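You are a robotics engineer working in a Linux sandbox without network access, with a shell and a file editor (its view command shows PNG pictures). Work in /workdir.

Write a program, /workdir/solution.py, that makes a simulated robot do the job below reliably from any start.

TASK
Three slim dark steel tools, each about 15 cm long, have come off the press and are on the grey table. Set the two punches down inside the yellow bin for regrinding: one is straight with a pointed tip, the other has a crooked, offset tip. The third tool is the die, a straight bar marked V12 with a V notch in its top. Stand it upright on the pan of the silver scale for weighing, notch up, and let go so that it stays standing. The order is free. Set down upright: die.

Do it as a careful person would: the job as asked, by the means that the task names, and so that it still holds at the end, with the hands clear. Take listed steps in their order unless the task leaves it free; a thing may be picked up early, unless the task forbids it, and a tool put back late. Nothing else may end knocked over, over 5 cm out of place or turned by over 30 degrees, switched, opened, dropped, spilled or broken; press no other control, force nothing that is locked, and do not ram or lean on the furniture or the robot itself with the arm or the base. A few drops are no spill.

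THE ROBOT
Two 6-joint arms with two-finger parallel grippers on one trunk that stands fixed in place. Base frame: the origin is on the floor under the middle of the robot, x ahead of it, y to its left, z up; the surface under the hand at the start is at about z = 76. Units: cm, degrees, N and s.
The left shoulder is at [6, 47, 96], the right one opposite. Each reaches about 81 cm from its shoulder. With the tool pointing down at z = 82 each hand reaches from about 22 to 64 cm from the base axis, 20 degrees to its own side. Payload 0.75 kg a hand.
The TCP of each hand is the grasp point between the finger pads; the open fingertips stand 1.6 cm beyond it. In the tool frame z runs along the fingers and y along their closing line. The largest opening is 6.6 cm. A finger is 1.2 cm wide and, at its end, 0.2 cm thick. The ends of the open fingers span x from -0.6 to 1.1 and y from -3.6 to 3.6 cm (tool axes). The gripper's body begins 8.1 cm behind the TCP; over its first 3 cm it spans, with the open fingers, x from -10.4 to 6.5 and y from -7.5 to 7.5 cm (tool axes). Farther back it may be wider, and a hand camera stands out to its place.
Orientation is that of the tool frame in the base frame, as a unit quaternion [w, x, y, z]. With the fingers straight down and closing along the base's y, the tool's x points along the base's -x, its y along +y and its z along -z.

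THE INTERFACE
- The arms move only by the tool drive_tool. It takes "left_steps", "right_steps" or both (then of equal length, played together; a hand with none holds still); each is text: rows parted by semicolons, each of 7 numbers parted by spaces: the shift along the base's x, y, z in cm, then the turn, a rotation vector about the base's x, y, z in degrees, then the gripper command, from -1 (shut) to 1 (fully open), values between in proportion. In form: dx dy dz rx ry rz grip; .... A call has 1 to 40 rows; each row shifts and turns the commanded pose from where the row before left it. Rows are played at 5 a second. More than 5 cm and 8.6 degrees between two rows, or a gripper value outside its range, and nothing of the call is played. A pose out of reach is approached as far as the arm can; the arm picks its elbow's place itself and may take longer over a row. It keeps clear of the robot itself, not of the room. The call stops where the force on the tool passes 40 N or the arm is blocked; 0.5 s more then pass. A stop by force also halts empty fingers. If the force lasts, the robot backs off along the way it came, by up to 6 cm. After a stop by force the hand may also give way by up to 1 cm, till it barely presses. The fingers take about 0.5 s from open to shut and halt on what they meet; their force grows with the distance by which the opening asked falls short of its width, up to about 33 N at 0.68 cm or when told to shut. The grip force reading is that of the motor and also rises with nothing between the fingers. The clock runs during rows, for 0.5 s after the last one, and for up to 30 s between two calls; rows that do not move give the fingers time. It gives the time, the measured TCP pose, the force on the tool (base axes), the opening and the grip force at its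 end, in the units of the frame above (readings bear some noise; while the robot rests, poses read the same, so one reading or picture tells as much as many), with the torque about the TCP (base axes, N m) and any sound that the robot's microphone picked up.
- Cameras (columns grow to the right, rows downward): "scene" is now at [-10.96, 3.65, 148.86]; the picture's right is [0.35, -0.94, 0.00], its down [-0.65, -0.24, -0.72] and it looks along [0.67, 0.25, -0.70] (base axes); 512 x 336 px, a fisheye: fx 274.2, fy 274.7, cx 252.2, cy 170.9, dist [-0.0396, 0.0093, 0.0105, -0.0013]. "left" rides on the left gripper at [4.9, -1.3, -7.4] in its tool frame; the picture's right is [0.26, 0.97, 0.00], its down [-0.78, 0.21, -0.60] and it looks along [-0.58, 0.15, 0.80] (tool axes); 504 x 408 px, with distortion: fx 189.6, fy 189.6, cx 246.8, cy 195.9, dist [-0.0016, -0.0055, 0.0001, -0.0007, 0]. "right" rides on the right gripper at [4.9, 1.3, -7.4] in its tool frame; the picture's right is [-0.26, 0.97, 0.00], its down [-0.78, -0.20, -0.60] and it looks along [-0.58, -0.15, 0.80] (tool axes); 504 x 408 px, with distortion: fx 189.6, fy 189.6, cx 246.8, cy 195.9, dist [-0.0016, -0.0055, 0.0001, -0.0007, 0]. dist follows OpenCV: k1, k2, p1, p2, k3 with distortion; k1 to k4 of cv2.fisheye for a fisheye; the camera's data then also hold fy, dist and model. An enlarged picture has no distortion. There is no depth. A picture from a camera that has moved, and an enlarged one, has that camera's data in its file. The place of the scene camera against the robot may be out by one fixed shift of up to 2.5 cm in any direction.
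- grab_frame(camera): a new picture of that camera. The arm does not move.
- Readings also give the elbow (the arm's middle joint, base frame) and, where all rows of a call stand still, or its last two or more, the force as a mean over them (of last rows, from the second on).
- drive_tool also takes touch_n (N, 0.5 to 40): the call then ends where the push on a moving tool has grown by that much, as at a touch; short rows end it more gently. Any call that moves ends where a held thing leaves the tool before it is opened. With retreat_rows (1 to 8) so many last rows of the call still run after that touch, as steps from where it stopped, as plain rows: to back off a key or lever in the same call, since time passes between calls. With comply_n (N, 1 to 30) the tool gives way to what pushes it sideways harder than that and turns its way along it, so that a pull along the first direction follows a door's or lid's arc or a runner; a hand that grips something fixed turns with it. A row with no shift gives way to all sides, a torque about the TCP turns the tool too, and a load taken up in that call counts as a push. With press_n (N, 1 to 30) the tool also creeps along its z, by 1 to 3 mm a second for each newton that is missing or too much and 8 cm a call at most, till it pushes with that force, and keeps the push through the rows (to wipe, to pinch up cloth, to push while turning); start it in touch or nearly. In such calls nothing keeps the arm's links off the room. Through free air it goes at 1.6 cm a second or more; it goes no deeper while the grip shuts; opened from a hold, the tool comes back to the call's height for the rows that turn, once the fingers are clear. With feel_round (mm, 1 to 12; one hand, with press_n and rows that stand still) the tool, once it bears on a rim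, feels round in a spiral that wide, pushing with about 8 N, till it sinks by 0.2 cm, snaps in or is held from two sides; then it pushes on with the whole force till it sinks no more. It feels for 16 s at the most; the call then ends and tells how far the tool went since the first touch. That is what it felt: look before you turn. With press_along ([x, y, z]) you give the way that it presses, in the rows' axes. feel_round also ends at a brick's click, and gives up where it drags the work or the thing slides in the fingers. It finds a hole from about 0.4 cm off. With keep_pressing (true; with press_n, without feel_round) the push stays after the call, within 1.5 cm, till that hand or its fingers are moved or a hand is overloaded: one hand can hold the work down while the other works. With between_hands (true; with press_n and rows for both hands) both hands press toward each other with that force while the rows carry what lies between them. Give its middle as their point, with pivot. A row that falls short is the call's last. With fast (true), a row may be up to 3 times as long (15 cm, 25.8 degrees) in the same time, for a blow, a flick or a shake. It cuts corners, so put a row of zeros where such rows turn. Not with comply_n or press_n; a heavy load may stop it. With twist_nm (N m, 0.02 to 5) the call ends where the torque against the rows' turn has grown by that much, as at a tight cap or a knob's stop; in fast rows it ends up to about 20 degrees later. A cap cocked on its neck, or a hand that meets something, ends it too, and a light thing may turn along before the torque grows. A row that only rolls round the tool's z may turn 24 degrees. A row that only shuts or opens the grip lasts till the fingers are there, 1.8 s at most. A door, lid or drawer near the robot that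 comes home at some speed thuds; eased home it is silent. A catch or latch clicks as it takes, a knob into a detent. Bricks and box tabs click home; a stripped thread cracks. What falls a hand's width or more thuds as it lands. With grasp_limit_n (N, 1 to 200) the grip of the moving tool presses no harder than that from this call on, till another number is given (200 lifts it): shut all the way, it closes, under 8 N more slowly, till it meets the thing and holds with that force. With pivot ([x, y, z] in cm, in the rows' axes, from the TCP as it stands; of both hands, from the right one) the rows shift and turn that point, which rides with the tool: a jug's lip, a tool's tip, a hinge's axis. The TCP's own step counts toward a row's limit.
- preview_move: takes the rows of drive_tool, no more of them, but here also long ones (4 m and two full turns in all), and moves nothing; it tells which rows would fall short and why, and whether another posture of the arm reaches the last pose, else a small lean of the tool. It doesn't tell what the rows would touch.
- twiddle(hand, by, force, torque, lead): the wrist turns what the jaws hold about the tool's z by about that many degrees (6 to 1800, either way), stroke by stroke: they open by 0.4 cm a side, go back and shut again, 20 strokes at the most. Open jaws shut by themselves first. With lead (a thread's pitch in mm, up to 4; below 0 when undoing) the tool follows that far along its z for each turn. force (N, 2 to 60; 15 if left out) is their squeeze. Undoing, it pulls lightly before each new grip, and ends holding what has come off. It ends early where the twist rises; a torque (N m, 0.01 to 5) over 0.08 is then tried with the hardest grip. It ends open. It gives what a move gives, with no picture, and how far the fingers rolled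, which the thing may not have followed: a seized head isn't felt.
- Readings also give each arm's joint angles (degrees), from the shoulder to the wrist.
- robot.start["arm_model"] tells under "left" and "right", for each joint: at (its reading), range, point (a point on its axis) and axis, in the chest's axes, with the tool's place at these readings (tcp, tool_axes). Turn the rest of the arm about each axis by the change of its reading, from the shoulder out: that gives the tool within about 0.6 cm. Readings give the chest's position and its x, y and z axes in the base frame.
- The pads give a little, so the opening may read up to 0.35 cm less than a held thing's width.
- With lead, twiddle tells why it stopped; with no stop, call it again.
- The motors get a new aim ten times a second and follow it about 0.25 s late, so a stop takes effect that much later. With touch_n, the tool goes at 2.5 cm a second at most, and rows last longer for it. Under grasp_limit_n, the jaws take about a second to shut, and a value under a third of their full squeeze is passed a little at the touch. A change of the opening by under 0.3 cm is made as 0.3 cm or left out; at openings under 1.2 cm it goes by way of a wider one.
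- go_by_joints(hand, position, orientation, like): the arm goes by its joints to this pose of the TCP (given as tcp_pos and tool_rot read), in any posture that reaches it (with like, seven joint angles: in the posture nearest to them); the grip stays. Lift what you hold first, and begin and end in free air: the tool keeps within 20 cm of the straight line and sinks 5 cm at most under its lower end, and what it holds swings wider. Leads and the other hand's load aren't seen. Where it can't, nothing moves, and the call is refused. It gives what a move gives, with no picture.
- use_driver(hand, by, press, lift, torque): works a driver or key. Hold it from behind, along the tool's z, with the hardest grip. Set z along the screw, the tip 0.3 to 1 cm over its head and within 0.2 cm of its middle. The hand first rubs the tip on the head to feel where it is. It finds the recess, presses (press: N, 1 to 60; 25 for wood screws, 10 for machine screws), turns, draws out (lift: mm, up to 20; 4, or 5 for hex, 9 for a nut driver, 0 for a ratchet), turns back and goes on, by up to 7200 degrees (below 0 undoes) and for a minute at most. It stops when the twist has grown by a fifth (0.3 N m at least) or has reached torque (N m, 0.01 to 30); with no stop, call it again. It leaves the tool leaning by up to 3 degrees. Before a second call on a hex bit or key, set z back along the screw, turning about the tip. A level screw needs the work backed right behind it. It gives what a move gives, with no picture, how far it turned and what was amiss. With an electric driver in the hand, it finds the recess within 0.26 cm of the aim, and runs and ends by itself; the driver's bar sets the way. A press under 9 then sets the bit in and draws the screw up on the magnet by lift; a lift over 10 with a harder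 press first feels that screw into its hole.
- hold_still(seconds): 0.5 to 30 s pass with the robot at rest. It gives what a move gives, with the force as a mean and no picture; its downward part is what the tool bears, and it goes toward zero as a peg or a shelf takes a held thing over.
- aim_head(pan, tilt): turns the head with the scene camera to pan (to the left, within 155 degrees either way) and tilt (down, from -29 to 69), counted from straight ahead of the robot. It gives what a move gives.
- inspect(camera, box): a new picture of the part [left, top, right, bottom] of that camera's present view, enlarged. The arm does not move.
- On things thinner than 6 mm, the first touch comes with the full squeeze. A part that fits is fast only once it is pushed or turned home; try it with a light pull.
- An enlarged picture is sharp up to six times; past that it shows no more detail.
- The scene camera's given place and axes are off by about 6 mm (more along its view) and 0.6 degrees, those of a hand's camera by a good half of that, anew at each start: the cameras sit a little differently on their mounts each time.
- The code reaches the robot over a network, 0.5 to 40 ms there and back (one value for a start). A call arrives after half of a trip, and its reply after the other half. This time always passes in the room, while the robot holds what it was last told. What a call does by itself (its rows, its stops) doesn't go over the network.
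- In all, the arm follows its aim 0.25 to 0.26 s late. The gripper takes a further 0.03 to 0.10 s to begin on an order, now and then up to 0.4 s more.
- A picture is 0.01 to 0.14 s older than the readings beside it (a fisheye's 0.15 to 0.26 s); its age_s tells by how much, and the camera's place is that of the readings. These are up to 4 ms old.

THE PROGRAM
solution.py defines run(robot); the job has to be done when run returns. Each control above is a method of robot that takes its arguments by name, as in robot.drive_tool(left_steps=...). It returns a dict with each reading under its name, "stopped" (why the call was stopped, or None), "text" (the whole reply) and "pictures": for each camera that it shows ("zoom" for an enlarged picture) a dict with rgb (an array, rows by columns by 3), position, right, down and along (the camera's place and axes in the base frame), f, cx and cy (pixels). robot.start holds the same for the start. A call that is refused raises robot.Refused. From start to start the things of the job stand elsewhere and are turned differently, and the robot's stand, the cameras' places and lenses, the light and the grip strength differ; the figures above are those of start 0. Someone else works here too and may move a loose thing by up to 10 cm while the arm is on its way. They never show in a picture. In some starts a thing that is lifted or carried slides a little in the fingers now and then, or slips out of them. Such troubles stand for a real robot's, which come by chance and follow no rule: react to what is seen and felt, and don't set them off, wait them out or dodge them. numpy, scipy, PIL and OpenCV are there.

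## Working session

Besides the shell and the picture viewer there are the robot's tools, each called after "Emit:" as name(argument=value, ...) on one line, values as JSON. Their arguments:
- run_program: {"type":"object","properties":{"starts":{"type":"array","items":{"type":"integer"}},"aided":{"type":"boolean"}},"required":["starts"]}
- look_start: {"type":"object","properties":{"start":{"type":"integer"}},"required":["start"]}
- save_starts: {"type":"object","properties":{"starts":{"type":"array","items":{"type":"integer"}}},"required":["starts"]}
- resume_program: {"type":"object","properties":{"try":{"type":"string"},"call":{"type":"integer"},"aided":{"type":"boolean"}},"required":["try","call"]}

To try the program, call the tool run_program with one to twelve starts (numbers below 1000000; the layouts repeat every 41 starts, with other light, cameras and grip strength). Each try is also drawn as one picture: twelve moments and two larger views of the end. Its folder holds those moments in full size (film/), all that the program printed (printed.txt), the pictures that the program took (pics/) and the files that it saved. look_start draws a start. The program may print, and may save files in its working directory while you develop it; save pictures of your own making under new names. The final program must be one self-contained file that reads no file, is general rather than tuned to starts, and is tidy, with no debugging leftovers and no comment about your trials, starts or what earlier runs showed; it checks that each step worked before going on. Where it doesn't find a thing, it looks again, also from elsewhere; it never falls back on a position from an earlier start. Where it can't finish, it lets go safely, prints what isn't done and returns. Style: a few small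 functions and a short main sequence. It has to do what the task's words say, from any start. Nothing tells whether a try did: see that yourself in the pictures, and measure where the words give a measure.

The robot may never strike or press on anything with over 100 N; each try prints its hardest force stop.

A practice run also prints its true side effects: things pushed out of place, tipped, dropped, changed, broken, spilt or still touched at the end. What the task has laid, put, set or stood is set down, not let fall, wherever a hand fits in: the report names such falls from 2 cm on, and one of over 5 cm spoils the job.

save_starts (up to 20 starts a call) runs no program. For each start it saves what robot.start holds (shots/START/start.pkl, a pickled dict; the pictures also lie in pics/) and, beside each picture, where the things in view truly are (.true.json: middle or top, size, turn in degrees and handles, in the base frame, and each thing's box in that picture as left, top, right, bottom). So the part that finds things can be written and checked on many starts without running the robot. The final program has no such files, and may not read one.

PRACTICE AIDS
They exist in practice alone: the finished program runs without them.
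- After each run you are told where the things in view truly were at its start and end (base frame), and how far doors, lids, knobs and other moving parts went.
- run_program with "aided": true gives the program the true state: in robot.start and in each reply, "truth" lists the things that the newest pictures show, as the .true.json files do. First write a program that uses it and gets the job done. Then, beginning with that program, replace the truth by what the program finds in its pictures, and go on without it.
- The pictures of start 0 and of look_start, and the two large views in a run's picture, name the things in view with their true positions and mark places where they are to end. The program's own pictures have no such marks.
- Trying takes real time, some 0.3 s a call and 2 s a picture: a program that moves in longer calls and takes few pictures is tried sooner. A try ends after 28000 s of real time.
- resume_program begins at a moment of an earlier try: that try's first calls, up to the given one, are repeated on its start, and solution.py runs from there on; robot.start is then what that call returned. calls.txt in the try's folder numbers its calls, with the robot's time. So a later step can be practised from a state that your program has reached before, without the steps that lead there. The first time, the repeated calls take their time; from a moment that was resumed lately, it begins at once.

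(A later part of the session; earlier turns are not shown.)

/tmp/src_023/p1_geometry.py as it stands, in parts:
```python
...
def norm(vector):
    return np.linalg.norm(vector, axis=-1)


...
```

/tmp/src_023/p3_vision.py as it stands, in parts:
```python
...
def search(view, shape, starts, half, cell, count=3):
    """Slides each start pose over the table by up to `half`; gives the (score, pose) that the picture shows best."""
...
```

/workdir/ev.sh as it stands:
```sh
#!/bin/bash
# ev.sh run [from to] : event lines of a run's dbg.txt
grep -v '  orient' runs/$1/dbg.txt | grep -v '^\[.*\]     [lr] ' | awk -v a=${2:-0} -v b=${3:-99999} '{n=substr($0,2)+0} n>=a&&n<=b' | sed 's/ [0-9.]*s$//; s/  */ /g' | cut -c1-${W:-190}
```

Emit:
run_program(starts=[94,95,96,97,98,99,100,101,102,103,104,105])

```text
start 94: the program ran to its end; ended at 351 s after 228 calls; force stops 0; side effects: none; picture: runs/024_start94/film.png
truly, at the start (base frame, cm): straight punch middle [36.0, 36.0, 76.7], turned -90.0 degrees; parts bin middle [38.4, 13.5, 82.2], turned -104.0 degrees; offset punch middle [31.5, -9.0, 76.7], turned -171.0 degrees; bending die middle [37.9, -6.0, 83.5], turned -140.0 degrees; parts scale pan top [64.8, -10.0, 77.8], turned -90.0 degrees; gauge slider middle [70.7, 19.7, 92.0], slid to 0.0 (shut 0.0, open 9.8); parts scale tare button middle [54.4, -15.5, 77.9], slid to -0.0 (shut 0.0, open 0.2); bend key middle [54.5, -30.0, 84.3], slid to -0.0 (shut 0.0, open 0.5); height gauge middle [65.8, 16.8, 85.8], turned -90.0 degrees; sanding block middle [65.0, 35.5, 77.5], turned -2.0 degrees; angle bracket middle [56.8, 47.0, 78.7], turned -87.0 degrees
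truly, at the end (base frame, cm): straight punch middle [37.5, 13.5, 77.1], turned 27.0 degrees; parts bin middle [38.5, 13.7, 82.2], turned -104.0 degrees; offset punch middle [41.6, 17.8, 77.1], turned 62.0 degrees; bending die middle [63.1, -9.5, 85.3], turned 109.0 degrees; parts scale pan top [64.8, -10.0, 77.8], turned -90.0 degrees; belt run key middle [54.5, -37.0, 84.3], slid to -0.0 (shut 0.0, open 0.5); microfibre cloth middle [35.7, -44.2, 76.3], its own corners [[24.8, -32.9, 76.3], [24.3, -54.4, 76.4], [45.9, -55.0, 76.3], [46.5, -33.6, 76.4]], 100% lying open; belt stop key middle [54.5, -44.0, 84.3], slid to -0.0 (shut 0.0, open 0.5); parts scale tare button middle [54.4, -15.5, 77.9], slid to -0.0 (shut 0.0, open 0.2); control switch middle [63.2, -30.0, 84.7], turned to 45.0 degrees (shut -45.0, open 45.0); counter reset key middle [54.5, -51.0, 84.3], slid to -0.0 (shut 0.0, open 0.5); angle dial middle [63.2, -38.5, 84.7], turned to -50.0 degrees (shut -50.0, open 50.0); gauge slider middle [70.7, 19.7, 92.0], slid to 0.0 (shut 0.0, open 9.8); angle bracket middle [56.8, 47.0, 78.7], turned -87.0 degrees
truly, parts that move: gauge slider slides from 0 (shut) to 98 (open) mm: 0 at the start, 0 to 0 on the way, 0 at the end; parts scale tare button slides from 0 (shut) to 2 (open) mm: -0 at the start, -0 to -0 on the way, -0 at the end; bend key slides from 0 (shut) to 5 (open) mm: -0 at the start, -0 to -0 on the way, -0 at the end; control switch turns from -45 (shut) to 45 (open) degrees: 45 at the start, 45 to 45 on the way, 45 at the end; angle dial turns from -50 (shut) to 50 (open) degrees: -50 at the start, -50 to -50 on the way, -50 at the end; counter reset key slides from 0 (shut) to 5 (open) mm: -0 at the start, -0 to -0 on the way, -0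 at the end; belt stop key slides from 0 (shut) to 5 (open) mm: -0 at the start, -0 to -0 on the way, -0 at the end; belt run key slides from 0 (shut) to 5 (open) mm: -0 at the start, -0 to -0 on the way, -0 at the end
the offset punch has been moved
the offset punch has been moved

start 95: the program ran to its end; ended at 386 s after 255 calls; force stops 1, the hardest at 40 N; side effects: none; picture: runs/024_start95/film.png
truly, at the start (base frame, cm): straight punch middle [36.0, 31.0, 76.7], turned -90.0 degrees; parts bin middle [41.8, 7.8, 82.2], turned -8.0 degrees; offset punch middle [31.5, -14.0, 76.7], turned -171.0 degrees; bending die middle [46.1, -19.7, 83.5], turned 0.0 degrees; parts scale pan top [64.8, -15.0, 77.8], turned -90.0 degrees; bend key middle [54.5, -35.0, 84.3], slid to -0.0 (shut 0.0, open 0.5)
truly, at the end (base frame, cm): straight punch middle [42.2, 8.1, 77.1], turned -4.0 degrees; parts bin middle [41.8, 7.8, 82.2], turned -8.0 degrees; offset punch middle [42.6, 4.4, 78.6], turned -179.0 degrees; bending die middle [63.4, -13.6, 85.3], turned -51.0 degrees; parts scale pan top [64.8, -15.0, 77.8], turned -90.0 degrees; bend key middle [54.5, -35.0, 84.3], slid to -0.0 (shut 0.0, open 0.5); belt run key middle [54.5, -42.0, 84.3], slid to -0.0 (shut 0.0, open 0.5); microfibre cloth middle [35.7, -49.2, 76.3], its own corners [[24.8, -37.9, 76.3], [24.3, -59.4, 76.4], [45.9, -60.0, 76.3], [46.5, -38.6, 76.4]], 100% lying open; belt stop key middle [54.5, -49.0, 84.3], slid to -0.0 (shut 0.0, open 0.5); control switch middle [63.2, -35.0, 84.7], turned to 45.0 degrees (shut -45.0, open 45.0); angle bracket middle [56.8, 42.0, 78.7], turned -87.0 degrees; angle dial middle [63.2, -43.5, 84.7], turned to -50.0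 degrees (shut -50.0, open 50.0); gauge slider middle [70.7, 14.7, 92.0], slid to 0.0 (shut 0.0, open 9.8); sanding block middle [65.0, 30.5, 77.5], turned -2.0 degrees
truly, parts that move: bend key slides from 0 (shut) to 5 (open) mm: -0 at the start, -0 to -0 on the way, -0 at the end; belt stop key slides from 0 (shut) to 5 (open) mm: -0 at the start, -0 to -0 on the way, -0 at the end; control switch turns from -45 (shut) to 45 (open) degrees: 45 at the start, 45 to 45 on the way, 45 at the end; angle dial turns from -50 (shut) to 50 (open) degrees: -50 at the start, -50 to -50 on the way, -50 at the end; gauge slider slides from 0 (shut) to 98 (open) mm: 0 at the start, 0 to 0 on the way, 0 at the end; parts scale tare button slides from 0 (shut) to 2 (open) mm: -0 at the start, -0 to -0 on the way, -0 at the end; counter reset key slides from 0 (shut) to 5 (open) mm: -0 at the start, -0 to -0 on the way, -0 at the end; belt run key slides from 0 (shut) to 5 (open) mm: -0 at the start, -0 to -0 on the way, -0 at the end
the offset punch left the fingers

start 96: the program ran to its end; ended at 283 s after 200 calls; force stops 0; side effects: none; picture: runs/024_start96/film.png
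truly, at the start (base frame, cm): straight punch middle [36.0, 36.0, 76.7], turned -90.0 degrees; parts bin middle [35.1, 12.4, 82.2], turned 70.0 degrees; offset punch middle [31.5, -9.0, 76.7], turned -171.0 degrees; bending die middle [46.9, -12.5, 83.5], turned -61.0 degrees; parts scale pan top [64.8, -10.0, 77.8], turned -90.0 degrees; gauge slider middle [70.7, 19.6, 92.0], slid to 0.0 (shut 0.0, open 9.8); bend key middle [54.5, -30.0, 84.3], slid to -0.0 (shut 0.0, open 0.5)
truly, at the end (base frame, cm): straight punch middle [37.1, 12.8, 77.1], turned 23.0 degrees; parts bin middle [35.1, 12.4, 82.2], turned 70.0 degrees; offset punch middle [34.4, 8.9, 77.1], turned -126.0 degrees; bending die middle [62.9, -10.2, 85.3], turned -157.0 degrees; parts scale pan top [64.8, -10.0, 77.8], turned -90.0 degrees; belt run key middle [54.5, -37.0, 84.3], slid to -0.0 (shut 0.0, open 0.5); microfibre cloth middle [35.7, -44.2, 76.3], its own corners [[24.8, -32.9, 76.3], [24.3, -54.4, 76.4], [45.9, -55.0, 76.3], [46.4, -33.6, 76.4]], 100% lying open; belt stop key middle [54.5, -44.0, 84.3], slid to -0.0 (shut 0.0, open 0.5); parts scale tare button middle [54.4, -15.5, 77.9], slid to -0.0 (shut 0.0, open 0.2); control switch middle [63.2, -30.0, 84.7], turned to 45.0 degrees (shut -45.0, open 45.0); angle dial middle [63.2, -38.5, 84.7], turned to -50.0 degrees (shut -50.0, open 50.0); counter reset key middle [54.5, -51.0, 84.3], slid to -0.0 (shut 0.0, open 0.5); gauge slider middle [70.7, 19.6, 92.0], slid to 0.0 (shut 0.0, open 9.8)
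truly, parts that move: gauge slider slides from 0 (shut) to 98 (open) mm: 0 at the start, 0 to 0 on the way, 0 at the end; bend key slides from 0 (shut) to 5 (open) mm: -0 at the start, -0 to -0 on the way, -0 at the end; belt stop key slides from 0 (shut) to 5 (open) mm: -0 at the start, -0 to -0 on the way, -0 at the end; control switch turns from -45 (shut) to 45 (open) degrees: 45 at the start, 45 to 45 on the way, 45 at the end; angle dial turns from -50 (shut) to 50 (open) degrees: -50 at the start, -50 to -50 on the way, -50 at the end; belt run key slides from 0 (shut) to 5 (open) mm: -0 at the start, -0 to -0 on the way, -0 at the end; parts scale tare button slides from 0 (shut) to 2 (open) mm: -0 at the start, -0 to -0 on the way, -0 at the end; counter reset key slides from 0 (shut) to 5 (open) mm: -0 at the start, -0 to -0 on the way, -0 at the end

start 97: the program ran to its end; ended at 269 s after 200 calls; force stops 0; side effects: none; picture: runs/024_start97/film.png
truly, at the start (base frame, cm): straight punch middle [36.0, 36.0, 76.7], turned -90.0 degrees; parts bin middle [39.9, 12.8, 82.2], turned -97.0 degrees; offset punch middle [31.5, -9.0, 76.7], turned -171.0 degrees; bending die middle [46.5, -17.8, 83.5], turned 161.0 degrees; parts scale pan top [64.8, -10.0, 77.8], turned -90.0 degrees; parts scale tare button middle [54.4, -15.5, 77.9], slid to -0.0 (shut 0.0, open 0.2); bend key middle [54.5, -30.0, 84.3], slid to -0.0 (shut 0.0, open 0.5); gauge slider middle [70.7, 19.6, 92.0], slid to 0.0 (shut 0.0, open 9.8)
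truly, at the end (base frame, cm): straight punch middle [38.0, 12.5, 77.1], turned 130.0 degrees; parts bin middle [39.9, 12.8, 82.2], turned -97.0 degrees; offset punch middle [39.0, 12.0, 78.6], turned -58.0 degrees; bending die middle [63.4, -11.1, 85.3], turned 131.0 degrees; parts scale pan top [64.8, -10.0, 77.8], turned -90.0 degrees; belt run key middle [54.5, -37.0, 84.3], slid to -0.0 (shut 0.0, open 0.5); microfibre cloth middle [35.7, -44.2, 76.3], its own corners [[24.8, -32.9, 76.3], [24.3, -54.4, 76.4], [45.9, -55.0, 76.3], [46.4, -33.6, 76.4]], 100% lying open; parts scale tare button middle [54.4, -15.5, 77.9], slid to -0.0 (shut 0.0, open 0.2); belt stop key middle [54.5, -44.0, 84.3], slid to -0.0 (shut 0.0, open 0.5); control switch middle [63.2, -30.0, 84.7], turned to 45.0 degrees (shut -45.0, open 45.0); counter reset key middle [54.5, -51.0, 84.3], slid to -0.0 (shut 0.0, open 0.5); gauge slider middle [70.7, 19.6, 92.0], slid to 0.0 (shut 0.0, open 9.8)
truly, parts that move: parts scale tare button slides from 0 (shut) to 2 (open) mm: -0 at the start, -0 to -0 on the way, -0 at the end; bend key slides from 0 (shut) to 5 (open) mm: -0 at the start, -0 to -0 on the way, -0 at the end; gauge slider slides from 0 (shut) to 98 (open) mm: 0 at the start, 0 to 0 on the way, 0 at the end; belt stop key slides from 0 (shut) to 5 (open) mm: -0 at the start, -0 to -0 on the way, -0 at the end; control switch turns from -45 (shut) to 45 (open) degrees: 45 at the start, 45 to 45 on the way, 45 at the end; angle dial turns from -50 (shut) to 50 (open) degrees: -50 at the start, -50 to -50 on the way, -50 at the end; counter reset key slides from 0 (shut) to 5 (open) mm: -0 at the start, -0 to -0 on the way, -0 at the end; belt run key slides from 0 (shut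) to 5 (open) mm: -0 at the start, -0 to -0 on the way, -0 at the end

start 98: the program ran to its end; ended at 294 s after 210 calls; force stops 0; side effects: none; picture: runs/024_start98/film.png
truly, at the start (base frame, cm): straight punch middle [36.0, 26.0, 76.7], turned -90.0 degrees; parts bin middle [29.5, 2.5, 82.2], turned 5.0 degrees; offset punch middle [31.5, -19.0, 76.7], turned -171.0 degrees; bending die middle [39.7, -32.9, 83.5], turned -116.0 degrees; parts scale pan top [64.8, -20.0, 77.8], turned -90.0 degrees; parts scale tare button middle [54.4, -25.5, 77.9], slid to -0.0 (shut 0.0, open 0.2); bend key middle [54.5, -40.0, 84.3], slid to -0.0 (shut 0.0, open 0.5); gauge slider middle [70.7, 9.7, 92.0], slid to 0.0 (shut 0.0, open 9.8)
truly, at the end (base frame, cm): straight punch middle [30.2, 2.5, 77.1], turned -62.0 degrees; parts bin middle [29.5, 2.5, 82.2], turned 5.0 degrees; offset punch middle [25.8, 3.4, 77.1], turned 151.0 degrees; bending die middle [65.8, -18.9, 85.3], turned 131.0 degrees; parts scale pan top [64.8, -20.0, 77.8], turned -90.0 degrees; bend key middle [54.5, -40.0, 84.3], slid to -0.0 (shut 0.0, open 0.5); belt run key middle [54.5, -47.0, 84.3], slid to -0.0 (shut 0.0, open 0.5); angle bracket middle [56.8, 37.0, 78.7], turned -87.0 degrees; microfibre cloth middle [35.7, -54.2, 76.3], its own corners [[24.8, -42.9, 76.3], [24.3, -64.4, 76.4], [45.9, -65.0, 76.3], [46.5, -43.6, 76.4]], 100% lying open; control switch middle [63.2, -40.0, 84.7], turned to 45.0 degrees (shut -45.0, open 45.0); belt stop key middle [54.5, -54.0, 84.3], slid to -0.0 (shut 0.0, open 0.5); parts scale middle [63.0, -20.0, 76.9], turned -90.0 degrees
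truly, parts that move: parts scale tare button slides from 0 (shut) to 2 (open) mm: -0 at the start, -0 to -0 on the way, -0 at the end; bend key slides from 0 (shut) to 5 (open) mm: -0 at the start, -0 to -0 on the way, -0 at the end; gauge slider slides from 0 (shut) to 98 (open) mm: 0 at the start, 0 to 0 on the way, 0 at the end; control switch turns from -45 (shut) to 45 (open) degrees: 45 at the start, 45 to 45 on the way, 45 at the end; belt stop key slides from 0 (shut) to 5 (open) mm: -0 at the start, -0 to -0 on the way, -0 at the end; belt run key slides from 0 (shut) to 5 (open) mm: -0 at the start, -0 to -0 on the way, -0 at the end; angle dial turns from -50 (shut) to 50 (open) degrees: -50 at the start, -50 to -50 on the way, -50 at the end; regrip switch turns from -45 (shut) to 45 (open) degrees: -45 at the start, -45 to -45 on the way, -45 at the end

start 99: the program ran to its end; ended at 303 s after 208 calls; force stops 0; side effects: none; picture: runs/024_start99/film.png
truly, at the start (base frame, cm): straight punch middle [41.0, 31.0, 76.7], turned -90.0 degrees; parts bin middle [46.6, 8.3, 82.2], turned 95.0 degrees; offset punch middle [36.5, -14.0, 76.7], turned -171.0 degrees; bending die middle [48.7, -15.4, 83.5], turned 16.0 degrees; parts scale pan top [69.8, -15.0, 77.8], turned -90.0 degrees; parts scale tare button middle [59.4, -20.5, 77.9], slid to -0.0 (shut 0.0, open 0.2); bend key middle [59.5, -35.0, 84.3], slid to -0.0 (shut 0.0, open 0.5); belt run key middle [59.5, -42.0, 84.3], slid to -0.0 (shut 0.0, open 0.5)
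truly, at the end (base frame, cm): straight punch middle [47.3, 9.2, 77.1], turned -32.0 degrees; parts bin middle [46.3, 8.6, 82.2], turned 95.0 degrees; offset punch middle [42.3, 12.0, 77.9], turned 114.0 degrees; bending die middle [65.5, -14.6, 85.3], turned -60.0 degrees; parts scale pan top [69.8, -15.0, 77.8], turned -90.0 degrees; bend key middle [59.5, -35.0, 84.3], slid to -0.0 (shut 0.0, open 0.5); microfibre cloth middle [40.7, -49.2, 76.3], its own corners [[29.8, -37.9, 76.3], [29.3, -59.4, 76.4], [50.9, -60.0, 76.3], [51.5, -38.6, 76.4]], 100% lying open; belt run key middle [59.5, -42.0, 84.3], slid to -0.0 (shut 0.0, open 0.5); belt stop key middle [59.5, -49.0, 84.3], slid to -0.0 (shut 0.0, open 0.5); control switch middle [68.2, -35.0, 84.7], turned to 45.0 degrees (shut -45.0, open 45.0)
truly, parts that move: parts scale tare button slides from 0 (shut) to 2 (open) mm: -0 at the start, -0 to -0 on the way, -0 at the end; bend key slides from 0 (shut) to 5 (open) mm: -0 at the start, -0 to -0 on the way, -0 at the end; belt run key slides from 0 (shut) to 5 (open) mm: -0 at the start, -0 to -0 on the way, -0 at the end; control switch turns from -45 (shut) to 45 (open) degrees: 45 at the start, 45 to 45 on the way, 45 at the end; belt stop key slides from 0 (shut) to 5 (open) mm: -0 at the start, -0 to -0 on the way, -0 at the end; angle dial turns from -50 (shut) to 50 (open) degrees: -50 at the start, -50 to -50 on the way, -50 at the end; regrip switch turns from -45 (shut) to 45 (open) degrees: -45 at the start, -45 to -45 on the way, -45 at the end; counter reset key slides from 0 (shut) to 5 (open) mm: -0 at the start, -0 to -0 on the way, -0 at the end

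start 100: the program ran to its end; ended at 300 s after 209 calls; force stops 1, the hardest at 40 N; side effects: none; picture: runs/024_start100/film.png
truly, at the start (base frame, cm): straight punch middle [36.0, 36.0, 76.7], turned -90.0 degrees; parts bin middle [35.9, 12.3, 82.2], turned 174.0 degrees; offset punch middle [31.5, -9.0, 76.7], turned -171.0 degrees; bending die middle [37.1, -6.2, 83.5], turned -89.0 degrees; parts scale pan top [64.8, -10.0, 77.8], turned -90.0 degrees; parts scale tare button middle [54.4, -15.5, 77.9], slid to -0.0 (shut 0.0, open 0.2); bend key middle [54.5, -30.0, 84.3], slid to -0.0 (shut 0.0, open 0.5)
truly, at the end (base frame, cm): straight punch middle [35.5, 11.4, 77.1], turned 0.0 degrees; parts bin middle [35.9, 12.3, 82.2], turned 174.0 degrees; offset punch middle [34.5, 9.1, 78.6], turned 172.0 degrees; bending die middle [64.0, -11.5, 85.3], turned -59.0 degrees; parts scale pan top [64.8, -10.0, 77.8], turned -90.0 degrees; bend key middle [54.5, -30.0, 84.3], slid to -0.0 (shut 0.0, open 0.5); belt run key middle [54.5, -37.0, 84.3], slid to -0.0 (shut 0.0, open 0.5); microfibre cloth middle [35.7, -44.2, 76.3], its own corners [[24.8, -32.9, 76.3], [24.3, -54.4, 76.4], [45.9, -55.0, 76.3], [46.5, -33.6, 76.4]], 100% lying open; belt stop key middle [54.5, -44.0, 84.3], slid to -0.0 (shut 0.0, open 0.5); parts scale tare button middle [54.4, -15.5, 77.9], slid to -0.0 (shut 0.0, open 0.2); control switch middle [63.2, -30.0, 84.7], turned to 45.0 degrees (shut -45.0, open 45.0); counter reset key middle [54.5, -51.0, 84.3], slid to -0.0 (shut 0.0, open 0.5); angle dial middle [63.2, -38.5, 84.7], turned to -50.0 degrees (shut -50.0, open 50.0); gauge slider middle [70.7, 19.7, 92.0], slid to 0.0 (shut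 0.0, open 9.8); regrip switch middle [63.2, -47.0, 84.7], turned to -45.0 degrees (shut -45.0, open 45.0)
truly, parts that move: parts scale tare button slides from 0 (shut) to 2 (open) mm: -0 at the start, -0 to -0 on the way, -0 at the end; bend key slides from 0 (shut) to 5 (open) mm: -0 at the start, -0 to -0 on the way, -0 at the end; belt run key slides from 0 (shut) to 5 (open) mm: -0 at the start, -0 to -0 on the way, -0 at the end; control switch turns from -45 (shut) to 45 (open) degrees: 45 at the start, 45 to 45 on the way, 45 at the end; angle dial turns from -50 (shut) to 50 (open) degrees: -50 at the start, -50 to -50 on the way, -50 at the end; regrip switch turns from -45 (shut) to 45 (open) degrees: -45 at the start, -45 to -45 on the way, -45 at the end; gauge slider slides from 0 (shut) to 98 (open) mm: 0 at the start, 0 to 0 on the way, 0 at the end; belt stop key slides from 0 (shut) to 5 (open) mm: -0 at the start, -0 to -0 on the way, -0 at the end

start 101: the program ran to its end; ended at 378 s after 253 calls; force stops 0; side effects: none; picture: runs/024_start101/film.png
truly, at the start (base frame, cm): straight punch middle [36.0, 31.0, 76.7], turned -90.0 degrees; parts bin middle [30.9, 3.0, 82.2], turned -93.0 degrees; offset punch middle [31.5, -14.0, 76.7], turned -171.0 degrees; bending die middle [42.3, -10.0, 83.5], turned 33.0 degrees; parts scale pan top [64.8, -15.0, 77.8], turned -90.0 degrees; parts scale tare button middle [54.4, -20.5, 77.9], slid to -0.0 (shut 0.0, open 0.2)
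truly, at the end (base frame, cm): straight punch middle [28.4, 1.8, 77.1], turned -89.0 degrees; parts bin middle [30.9, 3.0, 82.2], turned -93.0 degrees; offset punch middle [29.1, 2.5, 78.6], turned 106.0 degrees; bending die middle [64.3, -13.8, 85.3], turned -51.0 degrees; parts scale pan top [64.8, -15.0, 77.8], turned -90.0 degrees; bend key middle [54.5, -35.0, 84.3], slid to -0.0 (shut 0.0, open 0.5); belt run key middle [54.5, -42.0, 84.3], slid to -0.0 (shut 0.0, open 0.5); microfibre cloth middle [35.7, -49.2, 76.3], its own corners [[24.8, -37.9, 76.3], [24.3, -59.4, 76.4], [45.9, -60.0, 76.3], [46.5, -38.6, 76.4]], 100% lying open; belt stop key middle [54.5, -49.0, 84.3], slid to -0.0 (shut 0.0, open 0.5); control switch middle [63.2, -35.0, 84.7], turned to 45.0 degrees (shut -45.0, open 45.0); angle bracket middle [56.8, 42.0, 78.7], turned -87.0 degrees; angle dial middle [63.2, -43.5, 84.7], turned to -50.0 degrees (shut -50.0, open 50.0); gauge slider middle [70.7, 14.7, 92.0], slid to 0.0 (shut 0.0, open 9.8); parts scale middle [63.0, -15.0, 76.9], turned -90.0 degrees
truly, parts that move: parts scale tare button slides from 0 (shut) to 2 (open) mm: -0 at the start, -0 to -0 on the way, -0 at the end; bend key slides from 0 (shut) to 5 (open) mm: -0 at the start, -0 to -0 on the way, -0 at the end; control switch turns from -45 (shut) to 45 (open) degrees: 45 at the start, 45 to 45 on the way, 45 at the end; angle dial turns from -50 (shut) to 50 (open) degrees: -50 at the start, -50 to -50 on the way, -50 at the end; gauge slider slides from 0 (shut) to 98 (open) mm: 0 at the start, 0 to 0 on the way, 0 at the end; belt run key slides from 0 (shut) to 5 (open) mm: -0 at the start, -0 to -0 on the way, -0 at the end; belt stop key slides from 0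 (shut) to 5 (open) mm: -0 at the start, -0 to -0 on the way, -0 at the end; regrip switch turns from -45 (shut) to 45 (open) degrees: -45 at the start, -45 to -45 on the way, -45 at the end
the offset punch left the fingers

start 102: the program ran to its end; ended at 343 s after 244 calls; force stops 2, the hardest at 40 N; side effects: none; picture: runs/024_start102/film.png
truly, at the start (base frame, cm): straight punch middle [36.0, 31.0, 76.7], turned -90.0 degrees; parts bin middle [32.5, 6.0, 82.2], turned 83.0 degrees; offset punch middle [31.5, -14.0, 76.7], turned -171.0 degrees; bending die middle [47.0, -23.5, 83.5], turned 143.0 degrees; parts scale pan top [64.8, -15.0, 77.8], turned -90.0 degrees; parts scale tare button middle [54.4, -20.5, 77.9], slid to -0.0 (shut 0.0, open 0.2)
truly, at the end (base frame, cm): straight punch middle [33.6, 6.0, 77.1], turned -42.0 degrees; parts bin middle [33.0, 6.9, 82.2], turned 84.0 degrees; offset punch middle [31.8, 11.2, 77.1], turned 131.0 degrees; bending die middle [64.4, -14.4, 85.3], turned 120.0 degrees; parts scale pan top [64.8, -15.0, 77.8], turned -90.0 degrees; bend key middle [54.5, -35.0, 84.3], slid to -0.0 (shut 0.0, open 0.5); belt run key middle [54.5, -42.0, 84.3], slid to -0.0 (shut 0.0, open 0.5); microfibre cloth middle [35.7, -49.2, 76.3], its own corners [[24.8, -37.9, 76.3], [24.3, -59.4, 76.4], [45.9, -60.0, 76.3], [46.5, -38.6, 76.4]], 100% lying open; belt stop key middle [54.5, -49.0, 84.3], slid to -0.0 (shut 0.0, open 0.5); control switch middle [63.2, -35.0, 84.7], turned to 45.0 degrees (shut -45.0, open 45.0); angle bracket middle [56.8, 42.0, 78.7], turned -87.0 degrees; angle dial middle [63.2, -43.5, 84.7], turned to -50.0 degrees (shut -50.0, open 50.0); gauge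 slider middle [70.7, 14.7, 92.0], slid to 0.0 (shut 0.0, open 9.8)
truly, parts that move: parts scale tare button slides from 0 (shut) to 2 (open) mm: -0 at the start, -0 to -0 on the way, -0 at the end; belt stop key slides from 0 (shut) to 5 (open) mm: -0 at the start, -0 to -0 on the way, -0 at the end; control switch turns from -45 (shut) to 45 (open) degrees: 45 at the start, 45 to 45 on the way, 45 at the end; angle dial turns from -50 (shut) to 50 (open) degrees: -50 at the start, -50 to -50 on the way, -50 at the end; gauge slider slides from 0 (shut) to 98 (open) mm: 0 at the start, 0 to 0 on the way, 0 at the end; bend key slides from 0 (shut) to 5 (open) mm: -0 at the start, -0 to -0 on the way, -0 at the end; belt run key slides from 0 (shut) to 5 (open) mm: -0 at the start, -0 to -0 on the way, -0 at the end; regrip switch turns from -45 (shut) to 45 (open) degrees: -45 at the start, -45 to -45 on the way, -45 at the end
the offset punch is not down in the bin
the offset punch is not down in the bin

start 103: the program ran to its end; ended at 580 s after 384 calls; force stops 1, the hardest at 40 N; side effects: none; picture: runs/024_start103/film.png
truly, at the start (base frame, cm): straight punch middle [41.0, 31.0, 76.7], turned -90.0 degrees; parts bin middle [40.1, 7.2, 82.2], turned 174.0 degrees; offset punch middle [36.5, -14.0, 76.7], turned -171.0 degrees; bending die middle [48.8, -21.2, 83.5], turned -90.0 degrees; parts scale pan top [69.8, -15.0, 77.8], turned -90.0 degrees
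truly, at the end (base frame, cm): straight punch middle [41.2, 9.1, 77.1], turned 98.0 degrees; parts bin middle [40.3, 7.2, 82.2], turned 174.0 degrees; offset punch middle [42.8, 5.0, 77.1], turned -28.0 degrees; bending die middle [66.5, -16.7, 85.3], turned 24.0 degrees; parts scale pan top [69.8, -15.0, 77.8], turned -90.0 degrees; bend key middle [59.5, -35.0, 84.3], slid to -0.0 (shut 0.0, open 0.5); microfibre cloth middle [40.7, -49.2, 76.3], its own corners [[29.8, -37.9, 76.3], [29.3, -59.4, 76.4], [50.9, -60.0, 76.3], [51.5, -38.6, 76.4]], 100% lying open; belt run key middle [59.5, -42.0, 84.3], slid to -0.0 (shut 0.0, open 0.5); belt stop key middle [59.5, -49.0, 84.3], slid to -0.0 (shut 0.0, open 0.5)
truly, parts that move: bend key slides from 0 (shut) to 5 (open) mm: -0 at the start, -0 to -0 on the way, -0 at the end; control switch turns from -45 (shut) to 45 (open) degrees: 45 at the start, 45 to 45 on the way, 45 at the end; belt run key slides from 0 (shut) to 5 (open) mm: -0 at the start, -0 to -0 on the way, -0 at the end; parts scale tare button slides from 0 (shut) to 2 (open) mm: -0 at the start, -0 to -0 on the way, -0 at the end; belt stop key slides from 0 (shut) to 5 (open) mm: -0 at the start, -0 to -0 on the way, -0 at the end; angle dial turns from -50 (shut) to 50 (open) degrees: -50 at the start, -50 to -50 on the way, -50 at the end; counter reset key slides from 0 (shut) to 5 (open) mm: -0 at the start, -0 to -0 on the way, -0 at the end; regrip switch turns from -45 (shut) to 45 (open) degrees: -45 at the start, -45 to -45 on the way, -45 at the end
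the die left the fingers
the die left the fingers
the offset punch left the fingers
the offset punch left the fingers

start 104: the program ran to its end; ended at 310 s after 209 calls; force stops 0; side effects: none; picture: runs/024_start104/film.png
truly, at the start (base frame, cm): straight punch middle [36.0, 36.0, 76.7], turned -90.0 degrees; parts bin middle [31.4, 9.3, 82.2], turned 81.0 degrees; offset punch middle [31.5, -9.0, 76.7], turned -171.0 degrees; bending die middle [29.6, -21.7, 83.5], turned 146.0 degrees; parts scale pan top [64.8, -10.0, 77.8], turned -90.0 degrees; bend key middle [54.5, -30.0, 84.3], slid to -0.0 (shut 0.0, open 0.5); parts scale tare button middle [54.4, -15.5, 77.9], slid to -0.0 (shut 0.0, open 0.2); gauge slider middle [70.7, 19.6, 92.0], slid to 0.0 (shut 0.0, open 9.8); belt run key middle [54.5, -37.0, 84.3], slid to -0.0 (shut 0.0, open 0.5)
truly, at the end (base frame, cm): straight punch middle [31.7, 8.9, 77.1], turned -15.0 degrees; parts bin middle [31.4, 9.3, 82.2], turned 81.0 degrees; offset punch middle [31.6, 9.4, 78.6], turned 166.0 degrees; bending die middle [62.3, -8.8, 85.3], turned 27.0 degrees; parts scale pan top [64.8, -10.0, 77.8], turned -90.0 degrees; belt run key middle [54.5, -37.0, 84.3], slid to -0.0 (shut 0.0, open 0.5); microfibre cloth middle [35.7, -44.2, 76.3], its own corners [[24.8, -32.9, 76.3], [24.3, -54.4, 76.4], [45.9, -55.0, 76.3], [46.4, -33.6, 76.4]], 100% lying open; belt stop key middle [54.5, -44.0, 84.3], slid to -0.0 (shut 0.0, open 0.5); parts scale tare button middle [54.4, -15.5, 77.9], slid to -0.0 (shut 0.0, open 0.2); control switch middle [63.2, -30.0, 84.7], turned to 45.0 degrees (shut -45.0, open 45.0); counter reset key middle [54.5, -51.0, 84.3], slid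 to -0.0 (shut 0.0, open 0.5); gauge slider middle [70.7, 19.6, 92.0], slid to 0.0 (shut 0.0, open 9.8); regrip switch middle [63.2, -47.0, 84.7], turned to -45.0 degrees (shut -45.0, open 45.0)
truly, parts that move: bend key slides from 0 (shut) to 5 (open) mm: -0 at the start, -0 to -0 on the way, -0 at the end; parts scale tare button slides from 0 (shut) to 2 (open) mm: -0 at the start, -0 to -0 on the way, -0 at the end; gauge slider slides from 0 (shut) to 98 (open) mm: 0 at the start, 0 to 0 on the way, 0 at the end; belt run key slides from 0 (shut) to 5 (open) mm: -0 at the start, -0 to -0 on the way, -0 at the end; control switch turns from -45 (shut) to 45 (open) degrees: 45 at the start, 45 to 45 on the way, 45 at the end; angle dial turns from -50 (shut) to 50 (open) degrees: -50 at the start, -50 to -50 on the way, -50 at the end; regrip switch turns from -45 (shut) to 45 (open) degrees: -45 at the start, -45 to -45 on the way, -45 at the end; belt stop key slides from 0 (shut) to 5 (open) mm: -0 at the start, -0 to -0 on the way, -0 at the end

start 105: the program ran to its end; ended at 283 s after 206 calls; force stops 0; side effects: none; picture: runs/024_start105/film.png
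truly, at the start (base frame, cm): straight punch middle [36.0, 31.0, 76.7], turned -90.0 degrees; parts bin middle [38.4, 8.8, 82.2], turned 4.0 degrees; offset punch middle [31.5, -14.0, 76.7], turned -171.0 degrees; bending die middle [39.2, -18.9, 83.5], turned 3.0 degrees; parts scale pan top [64.8, -15.0, 77.8], turned -90.0 degrees; parts scale tare button middle [54.4, -20.5, 77.9], slid to -0.0 (shut 0.0, open 0.2); gauge slider middle [70.7, 14.6, 92.0], slid to 0.0 (shut 0.0, open 9.8); bend key middle [54.5, -35.0, 84.3], slid to -0.0 (shut 0.0, open 0.5); height gauge middle [65.8, 11.7, 85.8], turned -90.0 degrees
truly, at the end (base frame, cm): straight punch middle [37.3, 8.3, 77.1], turned 124.0 degrees; parts bin middle [38.4, 8.8, 82.2], turned 4.0 degrees; offset punch middle [40.5, 5.6, 77.1], turned -48.0 degrees; bending die middle [65.3, -13.8, 85.3], turned -72.0 degrees; parts scale pan top [64.8, -15.0, 77.8], turned -90.0 degrees; bend key middle [54.5, -35.0, 84.3], slid to -0.0 (shut 0.0, open 0.5); belt run key middle [54.5, -42.0, 84.3], slid to -0.0 (shut 0.0, open 0.5); parts scale tare button middle [54.4, -20.5, 77.9], slid to -0.0 (shut 0.0, open 0.2); microfibre cloth middle [35.7, -49.2, 76.3], its own corners [[24.8, -37.9, 76.3], [24.3, -59.4, 76.4], [45.9, -60.0, 76.3], [46.4, -38.6, 76.4]], 100% lying open; belt stop key middle [54.5, -49.0, 84.3], slid to -0.0 (shut 0.0, open 0.5); control switch middle [63.2, -35.0, 84.7], turned to 45.0 degrees (shut -45.0, open 45.0); angle dial middle [63.2, -43.5, 84.7], turned to -50.0 degrees (shut -50.0, open 50.0); angle bracket middle [56.8, 42.0, 78.7], turned -87.0 degrees; gauge slider middle [70.7, 14.6, 92.0], slid to 0.0 (shut 0.0, open 9.8); counter reset key middle [54.5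, -56.0, 84.3], slid to -0.0 (shut 0.0, open 0.5)
truly, parts that move: parts scale tare button slides from 0 (shut) to 2 (open) mm: -0 at the start, -0 to -0 on the way, -0 at the end; gauge slider slides from 0 (shut) to 98 (open) mm: 0 at the start, 0 to 0 on the way, 0 at the end; bend key slides from 0 (shut) to 5 (open) mm: -0 at the start, -0 to -0 on the way, -0 at the end; belt stop key slides from 0 (shut) to 5 (open) mm: -0 at the start, -0 to -0 on the way, -0 at the end; control switch turns from -45 (shut) to 45 (open) degrees: 45 at the start, 45 to 45 on the way, 45 at the end; angle dial turns from -50 (shut) to 50 (open) degrees: -50 at the start, -50 to -50 on the way, -50 at the end; counter reset key slides from 0 (shut) to 5 (open) mm: -0 at the start, -0 to -0 on the way, -0 at the end; belt run key slides from 0 (shut) to 5 (open) mm: -0 at the start, -0 to -0 on the way, -0 at the end
```

```bash
cd /workdir; n=$(grep -m1 'not down' runs/024_start102/dbg.txt | awk '{print substr($0,2)+0}'); grep -v '  orient' runs/024_start102/dbg.txt | awk -v a=$((n-20)) -v b=$((n+40)) '{n=substr($0,2)+0} n>=a&&n<=b' | sed 's/  */ /g; s/ [0-9.]*s$//; s/| TRUE.*low 0//; s/STOP stopped in/S/; s/(.*hand)//; s/ w [0-9.]* [0-9.]*//; s/offset punch//' | cut -c1-150 | head -36; W=120 ./ev.sh 024_start103 | grep 'die' | sed 's/| TRUE.*//' | head -22 | uniq
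```

```text
[165 239.1] look_at True 0.75 [0.75, 0.75]  at [ 31.6 -13.2 76.7] az -89 lean 90.0 low 76.00  [ 0. -0.1 0.8 0.9 -0.1 0. ]
[166 242.0] r 3 d [0. 0. 0. 0. 0. 0.] at [ 32.6 -16.4 77.7] q [117. 27. 28. -70.] F [-4. -3. -0.] 
[167 244.1] r 8 d [0. 0. 5.5 0. 0. 0. ] at [ 32.1 -16.9 81.6] q [117. 21. 37. -64.] F [ -2. -1. -14.] 
[167 244.1] >> lay_in_bin right
[168 253.8] r 40 d [ -0.8 24. 18.5 -0.6 -40.8 92.1] at [ 31.8 7.6 100.7] q [ 59. -4. 60. -120.] F [-11. -24. -9.] 
[169 254.7] r 2 d [ 0.5 1. 0. 1.5 -1.9 4.7] at [ 32.3 8.7 100.6] q [ 58. -2. 58. -126.] F [-11. -22. -8.] 
[173 254.7] look_at_load 0.67 0.65 [0.49, 0.64]  at [30.8 9.2 97.5] az -4 lean 50.0 low 91.70  [0.1 0. 0.5 1.3 0.9 1.6]
[174 259.4] r 8 d [ -1.6 -1.4 -12.4 -14.1 4. -9.5] at [30.9 7. 88.7] q [ 60. -9. 62. -113.] F [-10. -26. -6.] 
[175 260.3] r 2 d [-0.2 0.2 -0.8 -0.1 0.2 -0.3] at [30.8 7.2 88.1] q [ 60. -10. 61. -112.] F [ -4. -13. -1.] 
[179 260.3] look_at_load 0.54 0.54 [0.44, 0.43]  at [28.1 7.4 84.1] az -2 lean 62.2 low 79.81  [-0. -0. 0.5 2.8 0.9 1.4]
[180 265.9] r 14 d [ 2.1 0.5 -4.4 -0.8 -0.1 3.7] at [32.5 7.7 84. ] q [ 58. -8. 58. -117.] F [-12. -24. 3.] 
[184 265.9] look_at_load 0.61 0.41 [0.58, 0.41]  at [29.5 7. 83.1] az 3 lean 70.5 low 79.79  [0.1 0. 0.5 2.9 0.4 0.4]
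[184 265.9] !! TROUBLE the  is not down in the bin
[184 265.9] >> lay_in_bin right
[185 273.1] r 19 d [ 1.8 0.4 16.5 23.7 7.5 -19.8] at [34.7 8.4 98.1] q [ 58. -3. 55. -97.] F [ 4. 7. -6.] 
[189 273.1] look_at_load 0.66 0.60 [0.61, 0.58]  at [31.6 9.5 97.2] az -22 lean 80.1 low 94.75  [-0.1 0. 0.5 0.5 1. 1.4]
[190 278.4] r 10 d [ 2.4 -0.4 -15.9 -2.2 7.2 0.1] at [36.7 8. 85.6] q [ 66. 6. 42. -103.] F [-4. -5. 12.] 
[191 280.2] r 7 d [ 0.3 0. -3.2 -1.9 0.7 0.5] at [37. 8.4 85.8] q [ 64. 6. 42. -104.] F [2. 4. 3.] S row 7 : the force on the tool passed its limit at
[196 280.2] look_at_load 0.63 0.63 [0.49, 0.6]  at [33.9 9.6 85.1] az -24 lean 83.8 low 83.16  [0. 0. 0.5 0.9 0.2 0.2]
[197 286.3] r 21 d [-0.8 0.6 -7.7 -1.5 1.9 3.3] at [37. 9.1 86.2] q [ 64. 9. 40. -107.] F [ 1. -0. 3.] S row 14 : the force on the tool passed its lim
[201 286.3] look_at_load 0.65 0.65 [0.23, 0.67]  at [34.6 10.6 84.5] az -36 lean 60.5 low 79.76  [ 0. -0. 0.5 1.7 0.1 0.5]
[201 286.3] !! TROUBLE the  is not down in the bin
[201 286.3] >> lay_in_bin right
[202 293.3] r 16 d [ -4.7 -0.7 14.3 -5.3 -13.1 3.3] at [32.6 8.6 98. ] q [ 61. -10. 55. -100.] F [ 5. 8. -8.] 
[207 293.3] look_at_load 0.63 0.60 [0.45, 0.6]  at [30. 9.5 96.1] az -22 lean 61.9 low 91.68  [0.1 0. 0.5 1.2 2.1 1.3]
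[208 297.3] r 6 d [ -1.4 -0.5 -9.7 -18.8 -9.3 7. ] at [31.2 8.1 91.6] q [ 61. -23. 59. -102.] F [3. 4. 3.] 
[209 299.2] r 7 d [ 0.1 -0.1 -3. -2.8 0. -0.8] at [31.2 7.6 88. ] q [ 61. -24. 60. -101.] F [ -6. -21. -2.] 
[213 299.2] look_at_load 0.44 0.44 [0.43, 0.18]  at [29.2 7.1 84.6] az 2 lean 44.2 low 78.66  [-0.1 0. 0.5 0.6 1.4 1.3]
[214 304.2] r 11 d [ 1.6 1. -3.1 4.4 5.5 6.5] at [32.3 8.7 85.1] q [ 63. -14. 50. -112.] F [-10. -23. 1.] 
[218 304.2] look_at_load 0.51 0.45 [0.47, 0.2]  at [31.5 8.1 81.1] az 7 lean 28.0 low 74.13  [0.1 0.1 0.2 0.7 1.1 1. ]
[218 304.2] >> let_go right 
[219 307.6] r 3 d [0. 0. 0. 0. 0. 0.] at [32.4 8.8 85.2] q [ 63. -15. 50. -112.] F [-0. -1. 2.] 
[220 308.9] r 4 d [-0.1 -0.1 4. -0.2 0.5 -0.2] at [32.2 8.3 86.6] q [ 60. -13. 56. -114.] F [-2. -5. -8.] 
[221 310.4] r 5 d [ 0. 0. 14.1 12.9 -6.1 -0. ] at [ 32.6 9. 100.9] q [ 61. -14. 54. -112.] F [-0. -3. -8.] 
[221 310.4] >> punch_in_bin 
[222 319.1] r 40 d [ -2.9 -52.6 4.8 6. 29.8 -177.8] at [ 29.8 -43.4 108.7] q [105. -2. 99. 2.] F [4. 2. 1.] 
[ 27 9.8] search_for True 0.71 die at [ 49.4 -21.7 83.5] az -2 lean 0.0 low 76.00 ax [-0. 0.] 
[ 31 9.8] >> pick right die 
[ 38 52.7] look_at True 0.83 [0.83, 0.65] die at [ 49.1 -21.5 83.5] az -2 lean 0.0 low 76.00 ax [-0. 0.] 
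[ 43 56.3] look_at True 0.84 [0.84] die at [ 48.9 -21.7 83.5] az -5 lean 0.0 low 76.00 ax [0. 0.] 
[ 47 66.5] !! TROUBLE the die left the fingers
[ 47 66.5] >> die_on_pan die
[ 64 76.5] search_for True 0.77 die at [ 49.6 -13.5 76.7] az 94 lean 90.0 low 76.00 
[ 64 76.5] >> pick right die 
[ 71 99.6] look_at True 0.47 [0.47, 0.81] die at [ 49.5 -13.4 76.7] az 94 lean 90.0 low 76.00 
[ 76 102.8] look_at True 0.63 [0.63, 0.8] die at [ 49.5 -13.3 76.7] az 94 lean 90.0 low 76.00 
[ 82 109.5] look_at True 0.61 [0.61, 0.7] die at [ 49.5 -13.3 76.7] az 94 lean 90.0 low 76.00 
[ 88 114.2] look_at_load 0.67 0.66 [0.53, 0.63] die at [ 48.2 -13.9 78.4] az 93 lean 79.0 low 76.21 
[ 90 126.2] !! TROUBLE the die left the fingers
[ 90 126.2] >> die_on_pan die
[107 135.7] search_for True 0.64 die at [ 37.5 -23.9 76.8] az 162 lean 90.0 low 76.00 
[107 135.7] >> pick right die 
[114 163.3] look_at True 0.58 [0.58] die at [ 37.1 -23.6 76.8] az 161 lean 90.0 low 76.00 
[119 166.4] look_at True 0.63 [0.63] die at [ 36.9 -23.9 76.8] az 160 lean 90.0 low 76.00 
[125 173.0] look_at True 0.66 [0.66] die at [ 36.9 -24.1 76.7] az 160 lean 90.0 low 76.00 
[131 178.4] look_at_load 0.64 0.62 [0.63, 0.19] die at [ 36.1 -24.1 78.9] az 159 lean 68.7 low 75.44 
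```

```bash
cd /workdir && python3 - <<'E'
import cv2,numpy as np
ims=[]
for n in (173,179,184,196):
    im=cv2.imread('runs/024_start102/o%03d_look_at_load.jpg'%n)[:, :1024]
    ims.append(cv2.resize(im,(760,380),interpolation=cv2.INTER_AREA))
cv2.imwrite('v/m102.jpg',np.vstack([np.hstack(ims[:2]),np.hstack(ims[2:])]))
E
```

```text
(no output)
```

View /workdir/v/m102.jpg

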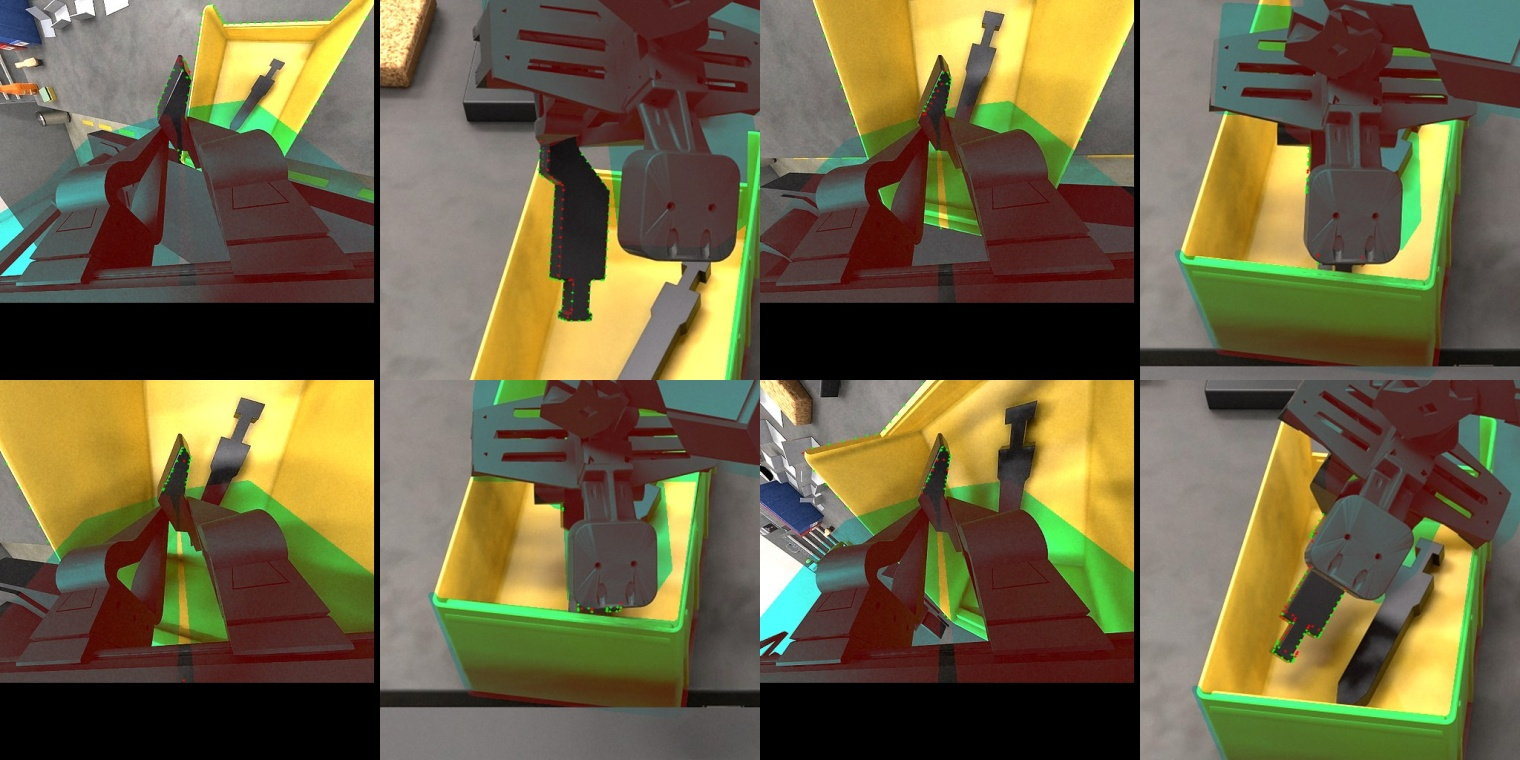

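```bash
cd /workdir && cat rep.py | cut -c1-220 | head -40; cat > t32.py <<'E'
import re,glob,numpy as np
R={}
for d in sorted(glob.glob('runs/01[89]*')+glob.glob('runs/020*')):
    k=0
    for l in open(d+'/dbg.txt'):
        if '>> lay_in_bin' in l: k=0
        m=re.search(r'look_at_load ([\d.]+) ([\d.]+).* punch at \[([^]]*)\].*lean ([\d.]+) low ([\d.]+).*TRUE \[([^]]*)\].*tilt (\d+) low ([\d.]+)',l)
        if m:
            k+=1; c=np.array(m[3].split(),float)-np.array(m[6].split(','),float)
            R.setdefault(k,[]).append((float(m[5])-float(m[8]),float(m[4])-float(m[7]),np.linalg.norm(c),d[5:],l[1:4]))
for k,v in R.items():
    a=np.array([x[:3] for x in v]); print(k,len(a),'low',np.percentile(a[:,0],[0,5,50,95,100]).round(1),'lean',np.percentile(a[:,1],[0,5,50,95,100]).round(0),'centre',np.percentile(a[:,2],[50,90,100]).round(1),[(x[3],x[4]) for x in v if abs(x[0])>1.2])
E
python3 t32.py | cut -c1-420
```

```text
from dev import *
def dec(o): return dict(o,pictures={n:dict(p,rgb=cv2.imdecode(p['rgb'],1) if p['rgb'].ndim<3 else p['rgb']) for n,p in o['pictures'].items()})
class Stub:
    """serves recorded pictures between calls first..last, nearest box first"""
    def __init__(s,L): s.L=L; s.start=L[0][2]; s.span=(1,len(L))
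    def aim_head(s,**k): pass
    def grab_frame(s,**k): return dec([o for n,_,o in s.L if n=='grab_frame'][0])
    def inspect(s,camera,box):
        c=[(np.abs(np.subtract(k['box'],box)).sum(),i) for i,(n,k,o) in enumerate(s.L) if n=='inspect' and k['camera']==camera and s.span[0]<=i<=s.span[1]]
        if not c: c=[(-i,i) for i,(n,k,o) in enumerate(s.L) if n=='inspect' and k['camera']==camera and i<=s.span[1]]
        return dec(s.L[min(c)[1]][2])
def truth_at(L,n):
    T={}
    for _,_,o in L[:n+1]:
        for t in o.get('truth') or []: T[t['name']]=t
    return T
def at_call(L,n,last):
    c=Cell(Stub(L)); c.robot.span=(n+1,last)
    for a in c.arms: a.reply=L[n][2]
    return c
def restore(L,k):
    c=Cell(Stub(L)); c.robot.span=(k['first'],k['last']); c.head.pose=k['head']
    N={t.name:t for t in (*c.landmarks,c.die,*c.punches)}
    for n,(p,d) in k['things'].items(): N[n].pose=N[n].expected=p; N[n].doubt=d
    for a in c.arms:
        a.reply,a.error,a.bias,l,a.opening=k['arms'][a.side]; a.load=N[l] if l else None; N[a.side]=a
    return c,[N[x] for x in k['args']]
def looks(run): return pickle.load(open(f'/workdir/runs/{run}/looks.pkl','rb'))
1 64 low [-1.4 -0.5 -0.1  0.6  1.5] lean [-167. -106.  -43.    2.    4.] centre [0.5 1.2 2.7] [('018_start69', '161'), ('019_start65', '178'), ('020_start56', '428'), ('020_start59', '198')]
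2 64 low [-0.8 -0.3 -0.   0.5  1.1] lean [-172. -107.  -46.    1.    6.] centre [0.5 1.2 1.8] []
3 62 low [-1.3 -0.8 -0.1  0.9  2.2] lean [-95. -52. -35.   4.   9.] centre [0.6 1.2 2.5] [('018_start39', '173'), ('019_start47', '214'), ('019_start60', '189'), ('019_start65', '190')]
```

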